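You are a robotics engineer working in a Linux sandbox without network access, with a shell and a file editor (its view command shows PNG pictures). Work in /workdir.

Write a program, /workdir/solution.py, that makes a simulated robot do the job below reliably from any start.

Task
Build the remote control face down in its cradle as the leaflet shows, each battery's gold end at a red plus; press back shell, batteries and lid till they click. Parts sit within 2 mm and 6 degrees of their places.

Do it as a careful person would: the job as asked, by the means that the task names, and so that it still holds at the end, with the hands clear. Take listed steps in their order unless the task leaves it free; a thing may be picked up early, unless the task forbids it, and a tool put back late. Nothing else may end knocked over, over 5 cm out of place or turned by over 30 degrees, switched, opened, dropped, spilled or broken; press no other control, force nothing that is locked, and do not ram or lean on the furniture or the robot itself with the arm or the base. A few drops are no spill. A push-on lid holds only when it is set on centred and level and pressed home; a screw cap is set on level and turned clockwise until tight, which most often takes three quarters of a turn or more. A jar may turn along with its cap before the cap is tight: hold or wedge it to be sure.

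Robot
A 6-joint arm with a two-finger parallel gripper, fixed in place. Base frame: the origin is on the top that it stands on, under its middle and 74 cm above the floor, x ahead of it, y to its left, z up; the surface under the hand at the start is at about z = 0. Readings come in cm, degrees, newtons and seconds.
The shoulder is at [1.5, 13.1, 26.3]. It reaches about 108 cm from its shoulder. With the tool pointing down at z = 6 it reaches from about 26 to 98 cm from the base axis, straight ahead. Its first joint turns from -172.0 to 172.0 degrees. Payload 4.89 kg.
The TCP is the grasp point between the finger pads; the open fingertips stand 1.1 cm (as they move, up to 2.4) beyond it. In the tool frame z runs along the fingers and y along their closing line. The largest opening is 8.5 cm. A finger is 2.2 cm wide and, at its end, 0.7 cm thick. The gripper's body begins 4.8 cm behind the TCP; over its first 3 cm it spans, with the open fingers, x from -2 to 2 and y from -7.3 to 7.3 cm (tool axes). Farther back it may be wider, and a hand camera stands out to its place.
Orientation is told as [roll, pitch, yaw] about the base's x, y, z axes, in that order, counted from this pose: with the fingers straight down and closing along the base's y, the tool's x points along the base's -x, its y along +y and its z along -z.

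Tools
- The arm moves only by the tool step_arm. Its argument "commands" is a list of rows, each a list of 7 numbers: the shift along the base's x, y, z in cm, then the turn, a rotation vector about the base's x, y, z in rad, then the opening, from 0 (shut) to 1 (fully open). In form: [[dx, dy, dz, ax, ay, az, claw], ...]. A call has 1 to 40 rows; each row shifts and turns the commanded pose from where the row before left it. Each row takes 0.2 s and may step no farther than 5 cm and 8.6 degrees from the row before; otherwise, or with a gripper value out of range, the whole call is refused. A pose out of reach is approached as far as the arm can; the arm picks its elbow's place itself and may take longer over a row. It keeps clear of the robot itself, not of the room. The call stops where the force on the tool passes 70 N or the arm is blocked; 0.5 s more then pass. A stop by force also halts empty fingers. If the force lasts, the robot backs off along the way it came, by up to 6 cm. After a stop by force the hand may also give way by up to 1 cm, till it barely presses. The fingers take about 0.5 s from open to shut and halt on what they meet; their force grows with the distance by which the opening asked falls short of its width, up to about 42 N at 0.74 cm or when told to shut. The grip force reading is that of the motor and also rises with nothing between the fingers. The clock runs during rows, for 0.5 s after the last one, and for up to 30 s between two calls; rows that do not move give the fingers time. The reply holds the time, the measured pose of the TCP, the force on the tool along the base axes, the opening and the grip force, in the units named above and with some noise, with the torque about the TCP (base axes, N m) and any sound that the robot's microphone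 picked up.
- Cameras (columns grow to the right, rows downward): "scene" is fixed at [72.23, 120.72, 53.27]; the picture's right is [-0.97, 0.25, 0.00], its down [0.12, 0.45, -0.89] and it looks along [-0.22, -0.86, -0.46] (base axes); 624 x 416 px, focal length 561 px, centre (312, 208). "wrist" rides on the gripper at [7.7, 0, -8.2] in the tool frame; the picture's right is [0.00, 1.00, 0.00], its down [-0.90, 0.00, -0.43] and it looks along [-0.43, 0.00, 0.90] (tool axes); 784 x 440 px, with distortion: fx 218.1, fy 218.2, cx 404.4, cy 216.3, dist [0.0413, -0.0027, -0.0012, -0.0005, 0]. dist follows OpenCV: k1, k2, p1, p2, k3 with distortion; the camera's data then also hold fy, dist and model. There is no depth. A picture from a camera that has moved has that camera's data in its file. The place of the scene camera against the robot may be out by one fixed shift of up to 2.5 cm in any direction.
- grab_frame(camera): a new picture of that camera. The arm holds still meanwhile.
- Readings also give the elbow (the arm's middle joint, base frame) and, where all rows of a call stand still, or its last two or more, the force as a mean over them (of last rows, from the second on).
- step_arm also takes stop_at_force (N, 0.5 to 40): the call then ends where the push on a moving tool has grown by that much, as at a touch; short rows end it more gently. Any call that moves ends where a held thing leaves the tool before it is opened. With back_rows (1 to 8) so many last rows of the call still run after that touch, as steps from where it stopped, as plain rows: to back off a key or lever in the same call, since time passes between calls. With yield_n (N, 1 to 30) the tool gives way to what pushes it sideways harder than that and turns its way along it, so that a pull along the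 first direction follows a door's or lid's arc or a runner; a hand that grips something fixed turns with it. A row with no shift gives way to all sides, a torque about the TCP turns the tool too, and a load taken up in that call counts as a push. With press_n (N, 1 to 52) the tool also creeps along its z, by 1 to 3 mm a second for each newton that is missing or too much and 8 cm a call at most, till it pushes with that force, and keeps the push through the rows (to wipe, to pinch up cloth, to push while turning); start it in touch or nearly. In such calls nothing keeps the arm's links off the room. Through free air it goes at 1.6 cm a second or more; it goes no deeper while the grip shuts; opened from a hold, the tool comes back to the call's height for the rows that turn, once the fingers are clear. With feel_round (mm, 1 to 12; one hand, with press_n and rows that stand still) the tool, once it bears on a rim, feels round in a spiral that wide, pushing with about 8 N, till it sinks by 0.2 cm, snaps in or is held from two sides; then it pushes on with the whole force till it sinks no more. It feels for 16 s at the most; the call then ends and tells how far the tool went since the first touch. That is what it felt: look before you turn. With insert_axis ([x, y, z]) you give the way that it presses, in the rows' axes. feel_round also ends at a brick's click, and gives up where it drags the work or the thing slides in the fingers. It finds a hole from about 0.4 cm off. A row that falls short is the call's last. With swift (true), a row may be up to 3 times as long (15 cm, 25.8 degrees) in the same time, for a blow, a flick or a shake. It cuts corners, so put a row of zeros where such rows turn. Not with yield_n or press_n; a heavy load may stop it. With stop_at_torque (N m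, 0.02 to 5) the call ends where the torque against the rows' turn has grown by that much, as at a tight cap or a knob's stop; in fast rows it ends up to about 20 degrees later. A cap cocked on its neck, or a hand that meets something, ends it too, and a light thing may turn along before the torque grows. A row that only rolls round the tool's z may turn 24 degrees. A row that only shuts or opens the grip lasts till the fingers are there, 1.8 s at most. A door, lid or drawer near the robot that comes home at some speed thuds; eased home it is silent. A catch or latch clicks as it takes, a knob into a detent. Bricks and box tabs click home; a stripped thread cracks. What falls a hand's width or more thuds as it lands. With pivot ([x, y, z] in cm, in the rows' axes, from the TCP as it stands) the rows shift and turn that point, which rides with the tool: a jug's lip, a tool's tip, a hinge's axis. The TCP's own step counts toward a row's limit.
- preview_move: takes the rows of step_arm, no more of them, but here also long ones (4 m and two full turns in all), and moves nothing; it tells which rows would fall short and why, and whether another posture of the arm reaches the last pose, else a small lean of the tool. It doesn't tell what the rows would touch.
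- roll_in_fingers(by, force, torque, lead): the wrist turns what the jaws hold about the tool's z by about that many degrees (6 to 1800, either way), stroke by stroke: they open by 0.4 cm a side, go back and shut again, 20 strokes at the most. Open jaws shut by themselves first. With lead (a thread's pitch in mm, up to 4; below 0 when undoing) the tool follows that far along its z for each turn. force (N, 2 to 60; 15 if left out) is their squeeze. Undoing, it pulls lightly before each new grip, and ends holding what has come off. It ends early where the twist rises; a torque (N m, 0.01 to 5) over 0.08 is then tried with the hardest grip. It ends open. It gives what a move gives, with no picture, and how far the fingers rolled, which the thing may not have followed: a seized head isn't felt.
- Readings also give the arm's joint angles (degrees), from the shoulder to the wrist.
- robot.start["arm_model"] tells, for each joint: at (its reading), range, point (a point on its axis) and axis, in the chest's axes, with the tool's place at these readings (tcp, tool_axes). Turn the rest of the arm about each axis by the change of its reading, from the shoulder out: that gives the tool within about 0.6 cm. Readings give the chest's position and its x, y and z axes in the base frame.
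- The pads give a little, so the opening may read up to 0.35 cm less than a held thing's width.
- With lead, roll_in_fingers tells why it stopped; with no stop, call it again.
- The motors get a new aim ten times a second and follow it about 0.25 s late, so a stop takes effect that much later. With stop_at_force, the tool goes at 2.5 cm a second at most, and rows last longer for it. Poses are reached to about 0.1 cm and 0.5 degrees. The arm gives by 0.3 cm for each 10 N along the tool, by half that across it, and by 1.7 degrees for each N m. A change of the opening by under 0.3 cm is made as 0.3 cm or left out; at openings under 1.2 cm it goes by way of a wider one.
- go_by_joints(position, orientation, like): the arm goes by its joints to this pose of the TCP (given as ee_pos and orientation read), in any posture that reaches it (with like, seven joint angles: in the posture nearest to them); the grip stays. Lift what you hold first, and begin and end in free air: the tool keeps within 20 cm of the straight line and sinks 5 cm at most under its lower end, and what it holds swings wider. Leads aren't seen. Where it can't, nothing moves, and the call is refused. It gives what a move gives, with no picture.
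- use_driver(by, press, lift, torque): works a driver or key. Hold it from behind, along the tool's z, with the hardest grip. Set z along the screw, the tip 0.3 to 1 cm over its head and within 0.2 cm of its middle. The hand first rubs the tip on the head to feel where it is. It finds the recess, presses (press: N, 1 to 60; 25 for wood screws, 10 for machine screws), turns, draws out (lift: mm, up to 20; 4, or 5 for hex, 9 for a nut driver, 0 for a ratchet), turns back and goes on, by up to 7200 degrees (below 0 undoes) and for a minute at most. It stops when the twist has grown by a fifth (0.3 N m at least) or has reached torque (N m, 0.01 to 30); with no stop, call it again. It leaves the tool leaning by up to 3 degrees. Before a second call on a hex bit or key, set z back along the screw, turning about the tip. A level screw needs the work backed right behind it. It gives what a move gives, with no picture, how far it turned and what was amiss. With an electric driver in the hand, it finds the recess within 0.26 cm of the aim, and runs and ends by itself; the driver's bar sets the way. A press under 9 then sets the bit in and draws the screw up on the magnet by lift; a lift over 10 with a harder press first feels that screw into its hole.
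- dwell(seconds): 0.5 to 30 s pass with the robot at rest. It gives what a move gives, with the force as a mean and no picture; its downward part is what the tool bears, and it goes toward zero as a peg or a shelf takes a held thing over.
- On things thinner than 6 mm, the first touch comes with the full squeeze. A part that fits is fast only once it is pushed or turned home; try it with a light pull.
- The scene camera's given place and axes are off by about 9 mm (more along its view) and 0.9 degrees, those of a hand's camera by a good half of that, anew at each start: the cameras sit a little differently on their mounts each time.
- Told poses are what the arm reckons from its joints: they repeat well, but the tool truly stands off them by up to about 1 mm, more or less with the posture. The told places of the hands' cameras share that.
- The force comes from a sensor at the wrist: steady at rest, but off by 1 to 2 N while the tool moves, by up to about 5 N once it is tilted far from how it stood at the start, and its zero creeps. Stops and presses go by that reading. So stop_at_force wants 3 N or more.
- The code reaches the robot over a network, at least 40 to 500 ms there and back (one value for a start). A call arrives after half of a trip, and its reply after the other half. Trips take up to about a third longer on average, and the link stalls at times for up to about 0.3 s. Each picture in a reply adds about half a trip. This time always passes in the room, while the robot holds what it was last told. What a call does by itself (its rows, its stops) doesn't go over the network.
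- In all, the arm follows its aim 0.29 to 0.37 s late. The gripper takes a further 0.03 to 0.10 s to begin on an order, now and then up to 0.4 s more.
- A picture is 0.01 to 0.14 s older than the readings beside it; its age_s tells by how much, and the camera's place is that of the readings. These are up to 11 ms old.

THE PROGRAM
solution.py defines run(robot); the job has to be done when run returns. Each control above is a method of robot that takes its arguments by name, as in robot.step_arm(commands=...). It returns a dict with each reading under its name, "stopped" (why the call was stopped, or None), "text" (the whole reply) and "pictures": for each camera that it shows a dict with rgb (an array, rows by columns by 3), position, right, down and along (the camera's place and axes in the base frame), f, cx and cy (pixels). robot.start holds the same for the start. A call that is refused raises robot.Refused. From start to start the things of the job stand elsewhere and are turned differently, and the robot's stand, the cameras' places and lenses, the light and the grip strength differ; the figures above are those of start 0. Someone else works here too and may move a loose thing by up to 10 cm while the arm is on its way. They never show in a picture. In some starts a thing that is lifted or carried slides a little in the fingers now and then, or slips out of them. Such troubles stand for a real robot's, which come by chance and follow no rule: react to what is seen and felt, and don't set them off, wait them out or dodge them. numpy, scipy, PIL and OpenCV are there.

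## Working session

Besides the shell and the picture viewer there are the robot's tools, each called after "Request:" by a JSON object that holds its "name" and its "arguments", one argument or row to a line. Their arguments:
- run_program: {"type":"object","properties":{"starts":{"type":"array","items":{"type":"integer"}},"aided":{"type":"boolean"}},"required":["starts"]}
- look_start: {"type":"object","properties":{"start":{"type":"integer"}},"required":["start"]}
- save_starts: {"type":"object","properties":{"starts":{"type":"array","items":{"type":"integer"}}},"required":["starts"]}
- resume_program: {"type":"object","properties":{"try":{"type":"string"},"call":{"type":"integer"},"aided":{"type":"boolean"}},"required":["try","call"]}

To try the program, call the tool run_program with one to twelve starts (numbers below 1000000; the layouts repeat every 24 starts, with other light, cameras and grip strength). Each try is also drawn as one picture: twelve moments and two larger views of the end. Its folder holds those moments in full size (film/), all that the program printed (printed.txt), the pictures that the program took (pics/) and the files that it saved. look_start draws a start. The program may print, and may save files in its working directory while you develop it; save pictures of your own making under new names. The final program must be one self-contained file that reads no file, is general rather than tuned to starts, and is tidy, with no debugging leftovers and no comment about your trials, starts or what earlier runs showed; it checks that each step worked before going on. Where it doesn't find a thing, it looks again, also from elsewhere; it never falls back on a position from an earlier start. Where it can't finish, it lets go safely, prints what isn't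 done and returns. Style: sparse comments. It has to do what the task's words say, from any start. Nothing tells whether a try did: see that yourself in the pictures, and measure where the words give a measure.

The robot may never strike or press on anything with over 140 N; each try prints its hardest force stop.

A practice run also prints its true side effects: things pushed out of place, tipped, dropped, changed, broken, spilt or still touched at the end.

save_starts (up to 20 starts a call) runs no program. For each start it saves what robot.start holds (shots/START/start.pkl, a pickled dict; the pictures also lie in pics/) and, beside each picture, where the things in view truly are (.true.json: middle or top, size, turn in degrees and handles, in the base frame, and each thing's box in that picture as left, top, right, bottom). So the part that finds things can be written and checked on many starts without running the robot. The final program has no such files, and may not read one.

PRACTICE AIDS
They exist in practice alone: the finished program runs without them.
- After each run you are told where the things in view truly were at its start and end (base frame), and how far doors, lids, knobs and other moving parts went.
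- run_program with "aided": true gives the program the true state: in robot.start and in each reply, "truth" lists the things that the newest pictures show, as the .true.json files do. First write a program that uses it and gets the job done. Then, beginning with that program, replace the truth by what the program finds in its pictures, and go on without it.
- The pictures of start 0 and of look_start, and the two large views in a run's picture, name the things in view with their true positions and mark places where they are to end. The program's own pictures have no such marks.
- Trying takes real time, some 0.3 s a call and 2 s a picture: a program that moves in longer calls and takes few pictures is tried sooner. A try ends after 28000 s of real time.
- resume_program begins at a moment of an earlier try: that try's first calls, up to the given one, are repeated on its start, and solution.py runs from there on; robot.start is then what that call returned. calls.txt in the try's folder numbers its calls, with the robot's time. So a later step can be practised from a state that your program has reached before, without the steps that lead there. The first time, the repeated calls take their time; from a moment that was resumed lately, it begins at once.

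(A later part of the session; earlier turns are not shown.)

```bash
cd /workdir; ls; wc -l src/*
```

```text
dev
pics
runs
shots
solution.py
src
start0
tmp
      0 src/__pycache__
     68 src/a_base.py
    107 src/b_shape.py
    104 src/c_parts.py
    188 src/d_fit.py
     23 src/dev_log.py
    163 src/e_arm.py
    114 src/f_world.py
    177 src/g_find.py
     66 src/h_station.py
    138 src/i_survey.py
    114 src/j_grips.py
    222 src/k_hands.py
    254 src/k_plan.py
    292 src/l_job.py
   2030 total
```

```bash
cd /workdir; cat src/l_job.py
```

```text
from k_hands import *  # dev


# ---------------------------------------------------------------- the job

class Step:
    """A part, what it goes into and its seat there. rim: the height at which it may first meet something;
    floor: the least height for the fingertips; tops: points on it, with the tool's yaw, to feel or press it at;
    proud: how far it stands out till it is clicked home."""

    def __init__(self, name, into, seat, rim, floor, *tops, proud=0.0):
        self.name, self.into, self.seat, self.rim, self.floor, self.proud = name, into, seat, rim, floor, proud
        self.tops = [downward(*top) for top in tops]


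CASE_STEPS = (
    Step('front shell', 'cradle', flat(0, 0, 1.6), 2.17, 0, (-1.5, -5.5, 0.2, 90), (1.5, -5.5, 0.2, 90), (0, 5.5, 0.2, 90)),
    Step('display frame', 'front shell', flat(0, 5.0, 0.2), 0.66, 0.33, (0, 0, 0.12, 90)),
    Step('display', 'front shell', flat(0, 5.0, 0.3), 0.6, 0.63, (0, 0, 0.33, 90)),
    Step('rocker', 'front shell', flat(-PITCH[0], 0.963, -0.26), 0.46, 0.68, (0.3, 0, 0.87, 90)),
    Step('power key', 'front shell', flat(PITCH[0], 1.941, -0.26), 0.46, 0.68, (-0.3, -0.3, 0.87, 90)),
    Step('key mat', 'front shell', flat(0, -0.014, -0.26), 0.46, 0.68, (0.3, -1, 0.87, 90)),
    Step('infrared window', 'front shell', flat(0, 7.715, 0.2), 0.94, 0.68, (0, 0.3, 1.2, 0)),
    Step('circuit board', 'front shell', flat(0, 1.79, 0.65), 1.25, 1.19, (0, -5.0, 0.17, 0), (0, 3.5, 0.17, 0)),
    Step('back shell', 'front shell', flat(0, 0, 0.58), 1.35, 0, (0, 0, 1.65, 90), proud=0.12))
WINDOW_STEP = CASE_STEPS[6]
HIDES = {'circuit board': CASE_STEPS[2:7], 'back shell': CASE_STEPS[7:8]}
LID_STEP = Step('battery lid', 'back shell', flat(0, BAY, 1.45), 1.6, 1.64, (0, 0, 0.2, 90), proud=0.12)


def battery_step(name, side, plus):
    """side: which half of the bay; plus: the end of that half that has the red plus."""
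    return Step(name, 'back shell', flat(0.71 * side, BAY, 0.87, 90 - 90 * plus), 2.1, 1.65,
                (-0.3 * side * plus, 0, 0.53, 90), proud=0.42)


class Builder(Hands):
    def __init__(self, robot):
        super().__init__(robot)
        self.unsure = False

    def base(self, step):
        return self.cradle if step.into == 'cradle' else self.parts[step.into].pose

    def seat(self, step):
        return self.base(step) @ step.seat

    def lower(self, step):
        """Lowers the held part towards its seat as far as the fingers may go; tells whether it got there."""
        def tool_at(z):
            return self.base(step) @ raised(step.seat, z - step.seat[2, 3]) @ inv(self.hold)

        rest = step.seat[2, 3] + step.proud
        self.carry(tool_at(step.rim + 1.8))
        self.check_hold(around(self.scene(), self.seat(step)[:3, 3], 6))
        tips = tip_height(step.seat @ inv(self.hold), self.width)
        end = max(step.seat[2, 3] + step.floor - tips, rest - 0.1)
        self.settle(tool_at(max(step.rim + 0.15, end + 0.03)))
        if end < step.rim:
            self.creep(raised(self.tool, tool_at(end)[2, 3] - self.tool[2, 3]), 6)
        high = self.tool[2, 3] - tool_at(max(end, rest))[2, 3]
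        if high > 0.2: log('!stuck', high)  # dev
        return end >= step.rim or high < 0.2

    def put(self, step):
        part = self.held
        if not any(self.lower(step) for _ in range(3 if part.shape is BOARD else 1)):
            self.follow([self.aim] * 2, rest=0, press_n=8, feel_round=3)
            log(self.reply.get('the tool went since the first touch'), str(self.reply['stopped'])[:40])  # dev
            self.aim = self.tool
        snap(self.look(), [(part.shape, self.tool @ self.hold)])  # dev
        log('put', inv(self.seat(step)) @ self.tool @ self.hold, self.reply['ft_force'])  # dev
        self.let_go()

    def sighted(self, step, rise):
        """The likeness and pose of the part, taken to lie level at so much above its seat."""
        part, seat = self.parts[step.name], raised(self.seat(step), rise)
        part.pose, self.opening = seat, FULL
        over = raised(pose(seat[:3, 3], downward(0, 0, 0, swing_and_yaw(self.aim)[1])[:3, :3]), 5.5)
        views = self.look_over(over, ((-3, 3.5), (-3, -3.5), (-7, 0)))
        P = refine(part.shape, seat, views, self.near(part), zooms_for(part), LEVEL)
        score = likeness(part.shape, P, views, [])
        log('sighted', score, inv(seat) @ P)  # dev
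        snap(views[-1], [(part.shape, P)])  # dev
        return score, P

    def touch(self, T, opening=0.0):
        """Brings the fingertips down on the point of a pose; gives how much higher than that they meet something."""
        return self.come_down(min((backed(T @ flat(0, 0, 0, a), tip_of(opening)) for a in (0, 180)),
                                  key=lambda P: self.awkward(P, opening) + gap(P, self.aim)[1] / 90), opening)

    def height(self, T):
        height = self.touch(T)
        self.back_off()
        return height

    def press_home(self, step, leeway):
        """Presses harder and harder till the part clicks; tells whether it is home."""
        top = self.seat(step) @ step.tops[0]
        if self.touch(top) < step.proud + 0.12 + leeway:
            for force in (15, 30, 42, 52):
                if not self.clicked:
                    self.follow([self.aim] * 8, rest=0, press_n=force)
                    log('press', force, self.tool[2, 3] - self.aim[2, 3])  # dev
        self.back_off()
        return abs(self.height(top)) < (0.15 + leeway if self.clicked else 0.04)

    def coax(self, step, radius):
        """Drags a part that sits a little off into its seat under a light press, and rubs it round there."""
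        part, seat = self.parts[step.name], self.seat(step)
        here = flat(*part.pose[:2, 3], seat[2, 3], yaw_of(part.pose))
        self.touch(raised(here @ step.tops[0], step.proud + 0.3))
        goal = seat @ inv(here) @ self.aim
        ring = [pose((x, y, 0)) @ goal for x, y in disc(radius, n=12)]
        self.follow(self.line(self.aim, goal, 0.08) + ring + ring[:4] + [goal], press_n=4)
        log('!coax', inv(seat) @ here, self.tool[2, 3] - goal[2, 3])  # dev
        self.aim = self.tool
        self.back_off()

    def at_seat(self, step):
        """Whether the part lies in or on its seat, roughly."""
        part, seat = self.parts[step.name], self.seat(step)
        if part.twofold and gap(part.pose, seat)[1] > 90:
            part.pose = spun(part.shape, part.pose, 180)
        far, askew = gap(part.pose, seat)
        return far < 1.2 and askew < 30

    def is_home(self, step, P, leeway):
        """Feels whether a part that is seen at P is down in its seat; what has to click is pressed home."""
        part, seat = self.parts[step.name], self.seat(step)
        far, askew = np.linalg.norm((P - seat)[:2, 3]), gap(P, seat)[1]
        if far > (0.45 if part.shape in (FRONT, BATTERY) else 0.17 + leeway) or askew > 4.5:
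            return False
        if part.shape is FRONT:
            heights = [self.height(P @ top) for top in step.tops]
            return np.ptp(heights) < 0.09 + leeway and abs(np.mean(heights)) < 0.33 + leeway
        if step.proud:
            return self.press_home(step, leeway)
        heights = [self.height(seat @ top) for top in step.tops]
        if min(heights) < -0.3:
            raise Trouble(f'the {part.name} is not in its seat')
        return np.abs(heights).max() < 0.075 + leeway

    def secure(self, step):
        """Checks that the part sits in its seat and helps it in; tells whether that came about."""
        part = self.parts[step.name]
        for k, radius in enumerate((0.15, 0.25, 0.3, None)):
            score, P = self.sighted(step, step.proud * (not self.clicked))
            if score > 0.12 and self.is_home(step, P, 0.02 * k):
                part.pose = P if part.shape is FRONT else self.seat(step)
                return True
            part.pose = P
            seen = self.find(part, [part.middle]) or score > 0.12
            if not (seen and radius and self.at_seat(step)):
                return False
            self.coax(step, radius)

    def confirm(self, step):
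        """Marks the part as built in if it is; the board counts only if it has not pushed the window out."""
        part = self.parts[step.name]
        part.seated = False
        part.seated = self.secure(step) and (part.shape is not BOARD or self.confirm(WINDOW_STEP))
        return part.seated

    def gauge(self):
        """Sets the camera right against the seated front shell, whose height is felt."""
        front = self.parts['front shell']
        rise = self.touch(front.pose @ downward(0, -5.5, 0.2, 90), 2.5)
        self.back_off()
        self.opening, views = FULL, []
        for yaw in (0, 180):
            for x, y, z in ((0, 2, 4.2), (0, -4, 7), (6, -3, 6), (7, 4, 4.2), (-2, 6, 5.5)):
                T = front.pose @ flat(0, y, 0, yaw) @ downward(x, 0, z, 0)
                if self.room(T) > 1:
                    self.travel(T)
                    views.append(self.look())
        old = self.eye.fix.copy()  # dev
        front.pose, = calibrate(self.eye, [(FRONT, raised(front.pose, rise))], views, self.fixtures,
                                (0.3, 0.6, 1.2, 1.2), doubt=1e-4)
        log('gauge', len(views), rise, twist_of(inv(old) @ self.eye.fix) * (1, 1, 1, 57.3, 57.3, 57.3), inv(self.cradle) @ front.pose)  # dev
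        self.cradle, *self.trays = [refine(s, flat(*T[:2, 3], 0, yaw_of(T)), self.close_views, (), (0.4, 0.8), LEVEL)
                                    for s, T in self.fixtures]

    def orient(self, part, grip, spin):
        """Settles which face of the infrared window is the outer one, from views along it."""
        over = raised(spun(WINDOW, part.pose, spin) @ grip.pose, 3.2)
        views = self.look_over(over, ((0, 0), (-3, 0), (2, 0)))
        T, clear = outward(part.pose, views + part.views, self.near(part))
        log('outward', T, clear)  # dev
        part.pose = spun(WINDOW, part.pose, 180 * (gap(T, part.pose)[1] > 90))

    def attempt(self, step):
        part = self.parts[step.name]
        if self.clear_round(part, 0):
            return
        plan = self.choose(part, self.seat(step), part.twofold)
        if plan and part.shape is WINDOW:
            if self.at_seat(step):
                part.pose = spun(WINDOW, part.pose, 180)
            else:
                self.orient(part, *plan[:2])
            plan = self.choose(part, self.seat(step), False)
        if not plan:
            self.free(part)
            return
        grip, spin, wide = plan
        part.pose, self.clicked = spun(part.shape, part.pose, spin), False
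        self.take(part, grip, wide)
        self.put(step)
        self.confirm(step)

    def get_clear(self):
        """Sets down what is held and lifts the hand."""
        if self.held:
            with suppress(Trouble):
                self.put_back()
        if self.held:
            self.let_go()
        self.rise_to(HIGH + 0.5)

    def on_the_work(self, part):
        front = self.parts['front shell']
        return front.seated and (np.abs(apply(inv(front.pose), part.middle)[:2]) < (3.5, 9)).all()

    def review(self, steps):
        """Checks that a stray part has not upset what was built in, before that is covered."""
        for step in steps:
            with suppress(*FAULTS):
                self.confirm(step)
            log('!review', step.name, self.parts[step.name].seated)  # dev
            if not self.parts[step.name].seated:
                self.fit_in(step)
        self.unsure = False

    def fit_in(self, step):
        checkpoint(self, step.name)  # dev
        part, hidden, troubled = self.parts[step.name], HIDES.get(step.name, ()), False
        self.clicked = False
        for k in range(20):
            self.locate(part)
            astray = self.on_the_work(part)
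            self.unsure |= astray
            if hidden and self.unsure and not astray:
                self.review(hidden)
                continue
            in_the_way = astray and not self.clicked and any(k % 4 == 3 or not self.parts[s.name].seated for s in hidden)
            try:
                if not (in_the_way and self.shift(part)):
                    (self.confirm if troubled and self.at_seat(step) else self.attempt)(step)
                troubled = False
            except FAULTS as trouble:
                log('!TROUBLE', trouble)  # dev
                self.get_clear()
                troubled = True
            if part.seated:
                return
        raise Trouble(f'the {part.name} does not go in')

    def plus_ends(self):
        """For each half of the battery bay, the end that shows the red plus."""
        back = self.parts['back shell'].pose
        view = self.look_at(apply(back, (0, BAY, 0.36)), yaw_of(back) + 90, 1, 0, 14)
        marks = apply(back, [[(0.71 * side, BAY + 1.45 * end, 0.36) for end in SIDES] for side in SIDES])
        green = tints(view.sample(*view.project(marks), 1.0)[0])[..., 2]
        log('plus', green)  # dev
        return [SIDES[k] for k in green.argmin(1)]

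    def build(self):
        self.find_station()
        self.take_stock()
        self.fit_in(CASE_STEPS[0])
        self.gauge()
        for step in CASE_STEPS[1:]:
            self.fit_in(step)
        for name, side, plus in zip(('first battery', 'second battery'), SIDES, self.plus_ends()):
            self.fit_in(battery_step(name, side, plus))
        self.fit_in(LID_STEP)


def run(robot):
    builder = Builder(robot)
    builder = BUILDER[0] if BUILDER else builder  # dev
    try:
        builder.build()
        print('The remote control is built.')
    except FAULTS as trouble:
        left = [name for name, part in builder.parts.items() if not part.seated and part.shape is not FILTER]
        log('!STOPPED', trouble)  # dev
        print(f'Stopped: {trouble}. Not built in: {", ".join(left)}.')
    with suppress(*FAULTS):
        builder.get_clear()
        builder.move(raised(builder.aim, 10))
```

```bash
cd /workdir; cat src/k_hands.py; cat src/e_arm.py
```

```text
from k_plan import *  # dev


# ---------------------------------------------------------------- taking and moving parts

class Hands(Planner):
    def follow(self, poses, rest=1, **options):
        arrived = super().follow(poses, rest, **options)
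        if self.held and 'left the tool' in str(self.reply['stopped']):
            stop = np.argmin([sum(gap(T, self.tool) * np.array([1, 0.1])) for T in poses])
            self.lose(poses[max(stop - 2, 0)])
        return arrived

    def fallen(self, part, P, doubt):
        """Notes that a part has come down from a pose, and is to be looked for within doubt of there."""
        middle = apply(P, part.shape.middle)
        ground = Relief(self.scene(part), middle, 2).under(middle, 1.0)
        part.pose, part.doubt = raised(P, ground + 0.3 - middle[2]), doubt

    def lose(self, T):
        part, self.held, self.load = self.held, None, np.zeros((0, 4))
        log('lost', T @ self.hold)  # dev
        self.fallen(part, T @ self.hold, 5.0)
        raise Trouble(f'the {part.name} has slipped out')

    def carry(self, goal):
        """Takes the load to a pose, low over what lies on the way."""
        path = [self.aim] + self.line(self.aim, goal, 2.0)
        relief = self.landscape(path[len(path) // 2][:3, 3], len(path) + 20)
        lacks = np.array([0.9 - self.lowest(T, relief) for T in path])
        steps = np.abs(np.subtract.outer(*[np.arange(len(path))] * 2))
        rises = np.maximum(lacks - np.maximum(steps - 2, 0), 0).max(1)
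        stops = [raised(T, rise) for T, rise in zip(path, rises)] + [goal]
        if not (self.passable(stops, self.aim, goal) and self.move(*stops, pace=2.5)):
            log('!travel', min(map(self.room, stops)))  # dev
            self.travel(goal)

    def rise_to(self, height):
        self.move(raised(self.aim, max(height - self.lowest(self.aim), 0.5)), pace=1.5)

    def settle(self, goal, within=0.025, tries=12):
        """Goes to a pose as exactly as it can: each axis sticks by up to 0.1, anew after each excursion."""
        self.move(goal, pace=1.0, rest=2)
        for k in range(tries):
            off = goal[:3, 3] - self.tool[:3, 3]
            wrong = np.abs(off) > np.array([1, 1, 2]) * within * (1 + k / tries)
            if not wrong.any():
                break
            target = pose(np.where(wrong, goal[:3, 3], self.aim[:3, 3]), goal[:3, :3])
            away = wrong * (np.abs(off) < 0.07) * np.r_[np.sign(off[:2]), 1] * (0.13 + 0.025 * (k % 4))
            self.follow([pose(away) @ target] * 2 * int(away.any()) + [target])

    def creep(self, goal, force, pace=0.15):
        """Goes on by the way that is left to a pose, till the force grows; tells whether it got there."""
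        way = goal[:3, 3] - self.tool[:3, 3]
        n = int(np.linalg.norm(way) / pace) + 1
        return self.follow([pose(way * k / n) @ self.aim for k in range(1, n + 1)], stop_at_force=force)

    def level_with(self, goal):
        for k in range(5):
            off = goal[2, 3] - self.tool[2, 3]
            if abs(off) < 0.035:
                break
            target = raised(self.aim, off)
            self.follow([raised(target, 0.14 + 0.03 * k)] * 2 + [target])

    def come_down(self, T, opening=0.0):
        """Lowers the tool to a pose till it meets something; gives how much higher than the pose that is."""
        self.opening = opening
        self.travel(raised(T, 3))
        self.move(raised(T, 0.9), pace=1.5, rest=2)
        self.creep(raised(T, -0.5), 3, 0.12)
        log('touch', self.tool[2, 3] - T[2, 3])  # dev
        return self.tool[2, 3] - T[2, 3]

    def back_off(self):
        self.move(raised(self.aim, 3.5), pace=1.5)
        self.aim = self.tool

    def look_over(self, over, offsets):
        """Views with the tool turned as it is to work, so that the arm's own errors drop out."""
        relief = self.landscape(over[:3, 3])
        stops = [raised(over @ pose((x, y, 0)), 0.8 * bool(x or y)) for x, y in offsets]
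        stops = [T for T in stops if self.room(T) > 0.5] or [over]
        rise = max(0, *(0.7 - self.lowest(T, relief) for T in self.through(stops[0], *stops, pace=1.0)))
        self.travel(raised(stops[0], rise))
        views = [self.look()]
        for T in stops[1:]:
            self.move(raised(T, rise))
            views.append(self.look())
        return views

    def reach_for(self, part, grip, wide):
        """Brings the open fingers round the part, after a last look at it."""
        over, level = backed(part.pose @ grip.pose, 3.2), is_level(part.pose)
        self.opening = wide
        part.misses.append(part.pose @ grip.pose)
        views = self.look_over(over, ((0, 4), (0, -4), (-3, 0), (0, 0)))
        P = refine(part.shape, part.pose, views + part.views * (not level), self.near(part), zooms_for(part),
                   LEVEL if level else (1, 1, 1, 1, 1, 1))
        score = likeness(part.shape, P, views[-2:], self.scene(part))
        log('take', part.name, score, P, *gap(P, part.pose))  # dev
        if score < 0.4 * part.score or gap(P, part.pose)[0] > 0.4:
            raise Trouble(f'the {part.name} has moved')
        part.pose = upright(part.shape, P)
        goal = part.pose @ grip.pose
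        self.settle(backed(goal, 1.0), 0.05, 3)
        if grip.ground is not None and (level or grip.rough):
            tips = tip_height(goal, grip.width) - grip.ground
            touched = not self.creep(backed(goal, (tip_height(goal, wide) - tips + 0.3) / goal[2, 2]), 3, 0.12)
            rise = tip_height(self.tool, self.width) - tips
            log('ground', rise)  # dev
            if touched and abs(rise) < 0.25:
                part.pose, goal = raised(part.pose, rise), raised(goal, rise)
        else:
            self.creep(goal, 6, 0.25)
        if self.tool[2, 3] > goal[2, 3] + 0.25:
            raise Trouble(f'the fingers do not get round the {part.name}')
        self.level_with(goal)
        log('at grip', (inv(goal) @ self.tool)[:3, 3], self.reply['stopped'])  # dev
        if DEBUG: snap(self.look(), [(part.shape, part.pose)])  # dev

    def take(self, part, grip, wide):
        """Grips the part and lifts it."""
        self.reach_for(part, grip, wide)
        for opening in np.arange(grip.width - 0.27, 0, -0.35)[:4 if grip.rough else 1]:
            self.grip(opening)
            log('gripped', self.width, grip.width, self.reply['grip_force'], self.reply['ft_force'])  # dev
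            if self.reply['grip_force'] > 2.5:
                break
        if self.reply['grip_force'] < 2.5 or not grip.rough and abs(self.width - grip.width) > 0.17:
            self.grip(wide)
            self.move(backed(self.aim, 1.5), pace=1.0)
            raise Trouble(f'the {part.name} is not held')
        self.held, self.hold, self.origin = part, inv(self.tool) @ part.pose, self.tool
        self.hold[1, 3] -= (self.hold @ grip.pose)[1, 3]
        self.load = np.c_[apply(self.hold, part.shape.points(2.0)), np.zeros(len(part.shape.points(2.0)))]
        self.move(raised(self.aim, 1.0), pace=0.5, rest=0)
        self.rise_to(2.1)
        if self.reply['grip_force'] < 1:
            self.lose(self.origin)
        part.misses.pop()

    def check_hold(self, others=()):
        """Sees whether the part still sits in the fingers as it was taken, and measures it anew where it has slid."""
        part, view = self.held, self.look()
        if self.reply['grip_force'] < 1.5:
            self.lose(self.tool)
        axes, zooms = np.abs(self.hold[:3, :3].T), zooms_for(part)
        taken = view.tool @ self.hold
        P = refine(part.shape, taken, [view], others, zooms, np.r_[axes @ (0.15, 0.1, 1e-4), axes @ (1e-4, 1e-4, 0.05)])
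        shift = (inv(view.tool) @ P - self.hold)[:3, 3]
        log('hold', likeness(part.shape, P, [view], []), twist_of(inv(view.tool) @ P @ inv(self.hold))[3:] * 57.3, shift, self.width, self.reply['grip_force'])  # dev
        snap(view, [(part.shape, P)])  # dev
        if abs(shift[0]) > 0.13:
            P = refine(part.shape, taken @ pose(self.hold[2, :3] * shift[0]), [view], others, zooms,
                       np.r_[axes @ (0.01, 1e-4, 1), axes @ (1e-4, 0.2, 1e-4)])
            log('!SLID', likeness(part.shape, P, [view], []), twist_of(inv(view.tool) @ P @ inv(self.hold))[3:] * 57.3, (inv(view.tool) @ P - self.hold)[:3, 3])  # dev
            snap(view, [(part.shape, P)])  # dev
            self.hold = inv(view.tool) @ P
            if gap(P, taken)[1] > 6:
                raise Trouble(f'the {part.name} has turned in the fingers')
        elif part.shape is BOARD and gap(P, taken)[1] > 0.7:  # it can swivel about its round buzzer
            self.hold = inv(view.tool) @ P

    def let_go(self):
        part, width = self.held, self.width
        part.pose, self.held = self.tool @ self.hold, None
        if part.shape is not LID:  # a narrow gap guides the others, but a thin plate rattles in it
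            self.grip(self.opening + 0.34)
        self.grip(width + 0.5)
        self.load = np.zeros((0, 4))
        self.move(backed(self.aim, 0.8), pace=0.4, rest=0)
        self.move(backed(self.aim, 2.7), pace=2)

    def set_down(self, goal):
        self.carry(raised(goal, 2.2))
        self.move(raised(goal, 0.9), pace=1.5)
        self.creep(goal, 4)
        self.let_go()

    def put_back(self):
        """Returns the held part to where it was taken, however it now hangs."""
        part = self.held
        bottoms = [apply(T, part.shape.a)[:, 2].min() for T in (part.pose, self.origin @ self.hold)]
        self.set_down(raised(self.origin, max(bottoms[0] - bottoms[1], 0)))
        part.doubt = 4.0

    def drag(self, part, T, way):
        """Draws the part along under a light press of the fingertips."""
        part.misses.append(T)
        self.come_down(T)
        self.follow([self.aim] * 3 + self.line(self.aim, pose(way) @ self.aim, 0.3), press_n=4, insert_axis=[0, 0, -1])
        log('dragged', self.tool[:3, 3] - T[:3, 3], self.reply['stopped'], self.reply['ft_force'])  # dev
        part.pose = pose(np.r_[(self.tool - T)[:2, 3], 0]) @ part.pose
        self.aim = self.tool
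        self.back_off()

    def shift(self, part):
        """Moves a part to a free spot, as upright as can be; tells whether there was a way to."""
        plan = self.choose_shift(part)
        if plan:
            self.take(part, *plan[:2])
            self.set_down(plan[2])
            self.fallen(part, part.pose, 4.0)
            self.rise_to(HIGH)
        return bool(plan)

    def clear_round(self, part, margin):
        """Moves a loose part that is in the way of another; tells whether there was one."""
        return any(self.find(other, [other.middle]) and other in self.neighbours(part, margin)
                   and not self.neighbours(other, 0) and self.shift(other) for other in self.neighbours(part, margin))

    def free(self, part):
        """Brings a part that cannot be taken as it lies to where it can."""
        if len(part.misses) % 4 < 3 and self.shift(part) or self.clear_round(part, 1.5):
            return
        drag = self.choose_drag(part)
        if drag:
            self.drag(part, *drag)
        elif not self.shift(part):
            raise Trouble(f'there is no way to grip the {part.name}')
from d_fit import *  # dev


# ---------------------------------------------------------------- the arm

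DOWN = np.diag([-1.0, 1.0, -1.0])
MOUNT = pose((7.7, 0, -8.115), turn('y', -25.47) @ turn('z', 90))
FULL, HALF_TIP = 8.5, 1.08


class Trouble(Exception):
    """A step did not work out."""


FAULTS = Trouble, cv2.error, np.linalg.LinAlgError


def tip_of(width):
    """How far the fingertips stand beyond the TCP at an opening."""
    return np.sqrt(5.7 ** 2 - (width / 2 - 0.55) ** 2) - 3.21 - max(0.045 - width / 60, 0)


def tip_height(T, width):
    """The height of the fingertips' lowest corner."""
    return apply(T, [(k * HALF_TIP, 0, tip_of(width)) for k in SIDES])[:, 2].min()


def hand_shape(width, spare=0.0, cache={}):
    """Fingers and linkage in the tool's axes, grown by spare."""
    key = round(width, 2), spare
    if key not in cache:
        s, tip, inner = Shape(), tip_of(width), max(width / 2 - spare, 0.001)

        def section(k, half, outer, near=inner):
            return rect(2 * (half + spare), outer + spare - near, 0, k * (near + outer + spare) / 2)

        for k in SIDES:
            s.prism(section(k, 1.1, width / 2 + 1.2), tip - 3.8, tip, 'black', top=section(k, 1.1, width / 2 + 0.68))
            s.prism(section(k, 1.9, width / 2 + 3.1), tip - 6.2, tip - 3.8, 'black',
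                    top=section(k, 1.2, width / 2 + 1.5))
        cache[key] = s.box(4 + 2 * spare, width + 6.4 + 2 * spare, 0, 0, -9, tip - 6.2, 'black').done()
    return cache[key]


def swing_and_yaw(T):
    """A tool's pose as its lean from straight down (a rotation vector) and its turn about itself."""
    axis = np.cross(-UP, T[:3, 2])
    swing = axis / max(np.linalg.norm(axis), 1e-9) * np.arccos(np.clip(-T[2, 2], -1, 1))
    return swing, yaw_of(Rotation.from_rotvec(-swing).as_matrix() @ T[:3, :3] @ DOWN)


def downward(x, y, z, yaw, lean=0.0):
    """The tool pointing down; lean raises the camera's side."""
    return pose((x, y, z), turn('z', yaw) @ DOWN @ turn('y', lean))


def backed(T, by):
    return T @ pose((0, 0, -by))


def raised(T, by):
    return pose(UP * by) @ T


class Arm:
    def __init__(self, robot):
        self.robot, self.reply = robot, robot.start
        model = robot.start['arm_model']
        point, axis = np.array(model['point']), np.array(model['axis'])
        plain = point - np.outer(point @ axis[1], axis[1])
        self.shoulder = point[0] + robot.start['chest position']
        self.side = (point[6] - point[0]) @ axis[1]
        self.links = np.linalg.norm(plain[3] - plain[1]), np.linalg.norm(plain[4] - plain[3])
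        self.wrist = np.linalg.norm(plain[6, :2] - plain[5, :2]), point[5, 2] - model['tcp'][2]
        self.bias, self.clicked = np.zeros(3), False
        self.aim, self.opening = self.tool, self.width
        self.eye = Eye(robot.start['pictures']['wrist'])

    @property
    def tool(self):
        return pose(self.reply['ee_pos'] + self.bias, turn('xyz', self.reply['orientation']) @ DOWN)

    @property
    def width(self):
        return self.reply['width']

    def posture(self, T):
        """For a pose: the last joint's angle, the wrist's points, and by how much it lies within reach."""
        centre = T[:3, 3] - self.wrist[1] * T[:3, 2]
        x, y, _ = centre - self.shoulder
        first = np.arctan2(y, x) - np.arcsin(self.side / max(np.hypot(x, y), abs(self.side)))
        left = np.array([-np.sin(first), np.cos(first), 0])
        inward = unit(np.cross(left, T[:3, 2]))
        bend = centre + self.wrist[0] * inward
        end = bend - self.side * left
        last = np.degrees(np.arctan2(-inward @ T[:3, 1], inward @ T[:3, 0]))
        arm = end - self.shoulder
        above = max(arm[2], 0)
        within = min(np.hypot(x, y) - 24, np.hypot(*T[:2, 3]) - 26, (171 - abs(last)) / 5,
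                     np.linalg.norm((*arm[:2], above)) - 15.3 - 2.5 * (T[:3, 2] @ left) ** 2 - 0.17 * above,
                     sum(self.links) - 0.8 - np.linalg.norm(arm))
        return last, np.array([centre, bend, end, end - 2.5 * left]), within

    def line(self, A, B, pace=4.5):
        """Poses from A to B, over which the last joint turns evenly."""
        swings, lasts = [swing_and_yaw(T)[0] for T in (A, B)], [self.posture(T)[0] for T in (A, B)]

        def at(t):
            T = pose(A[:3, 3] + t * (B - A)[:3, 3], Rotation.from_rotvec(np.dot((1 - t, t), swings)).as_matrix() @ DOWN)
            return T @ flat(0, 0, 0, np.dot((1 - t, t), lasts) - self.posture(T)[0])

        n = int(max(np.linalg.norm((B - A)[:3, 3]) / pace, np.ptp(lasts) / 20)) + 1
        for _ in range(3):
            poses = [at(t) for t in np.arange(1, n) / n] + [B]
            step = max(gap(P, Q)[1] for P, Q in zip([A] + poses, poses))
            if step < 8.4:
                break
            n = min(int(n * step / 8) + 1, n + 60)
        return poses

    def through(self, *stops, pace=4.5):
        return [T for A, B in zip(stops, stops[1:]) for T in self.line(A, B, pace)]

    def rows(self, poses):
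        return [[float(v) for v in (*(B[:3, 3] - A[:3, 3]), *Rotation.from_matrix(B[:3, :3] @ A[:3, :3].T).as_rotvec(),
                                    np.clip(self.opening / FULL, 0, 1))]
                for A, B in zip([self.aim] + poses, poses)]

    def follow(self, poses, rest=1, **options):
        """Runs through the poses; tells whether the tool arrived unhindered."""
        rows = self.rows(poses + poses[-1:] * rest)
        for i in range(0, len(rows), 40):
            try:
                self.reply = self.robot.step_arm(commands=rows[i:i + 40], **options)
            except self.robot.Refused as refusal:
                raise Trouble(f'a move was refused ({refusal})') from refusal
            self.clicked |= any(sound in str(self.reply.get('heard')) for sound in ('snap', 'click'))
            if 'heard' in self.reply: log('heard', self.reply['heard'])  # dev
            self.aim = poses[min(i + 39, len(poses) - 1)]
            short = 'short' in self.reply['text'] or gap(self.aim, self.tool)[0] > 2.5
            if self.reply['stopped'] or short:
                self.aim = self.tool
                return False
        if rest and np.linalg.norm(self.reply['ft_force']) < 4:
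            self.aim = nudged(self.aim, 0.5 * twist_of(inv(self.aim) @ self.tool))
        return True

    def move(self, *goals, pace=4.5, **options):
        return self.follow(self.through(self.aim, *goals, pace=pace), **options)

    def grip(self, opening):
        self.opening = opening
        self.follow([self.aim] * 3, rest=0)
        return self.width

    def look(self):
        picture = self.robot.grab_frame(camera='wrist')['pictures']['wrist']
        view = View(self.eye, picture)
        view.tool, view.width = view.told @ inv(MOUNT), self.width
        view.hand = [(hand_shape(self.width, 0.15), view.tool)]
        change = 0.5 * (view.tool[:3, 3] - self.tool[:3, 3])
        self.bias = self.bias + change
        return view
```

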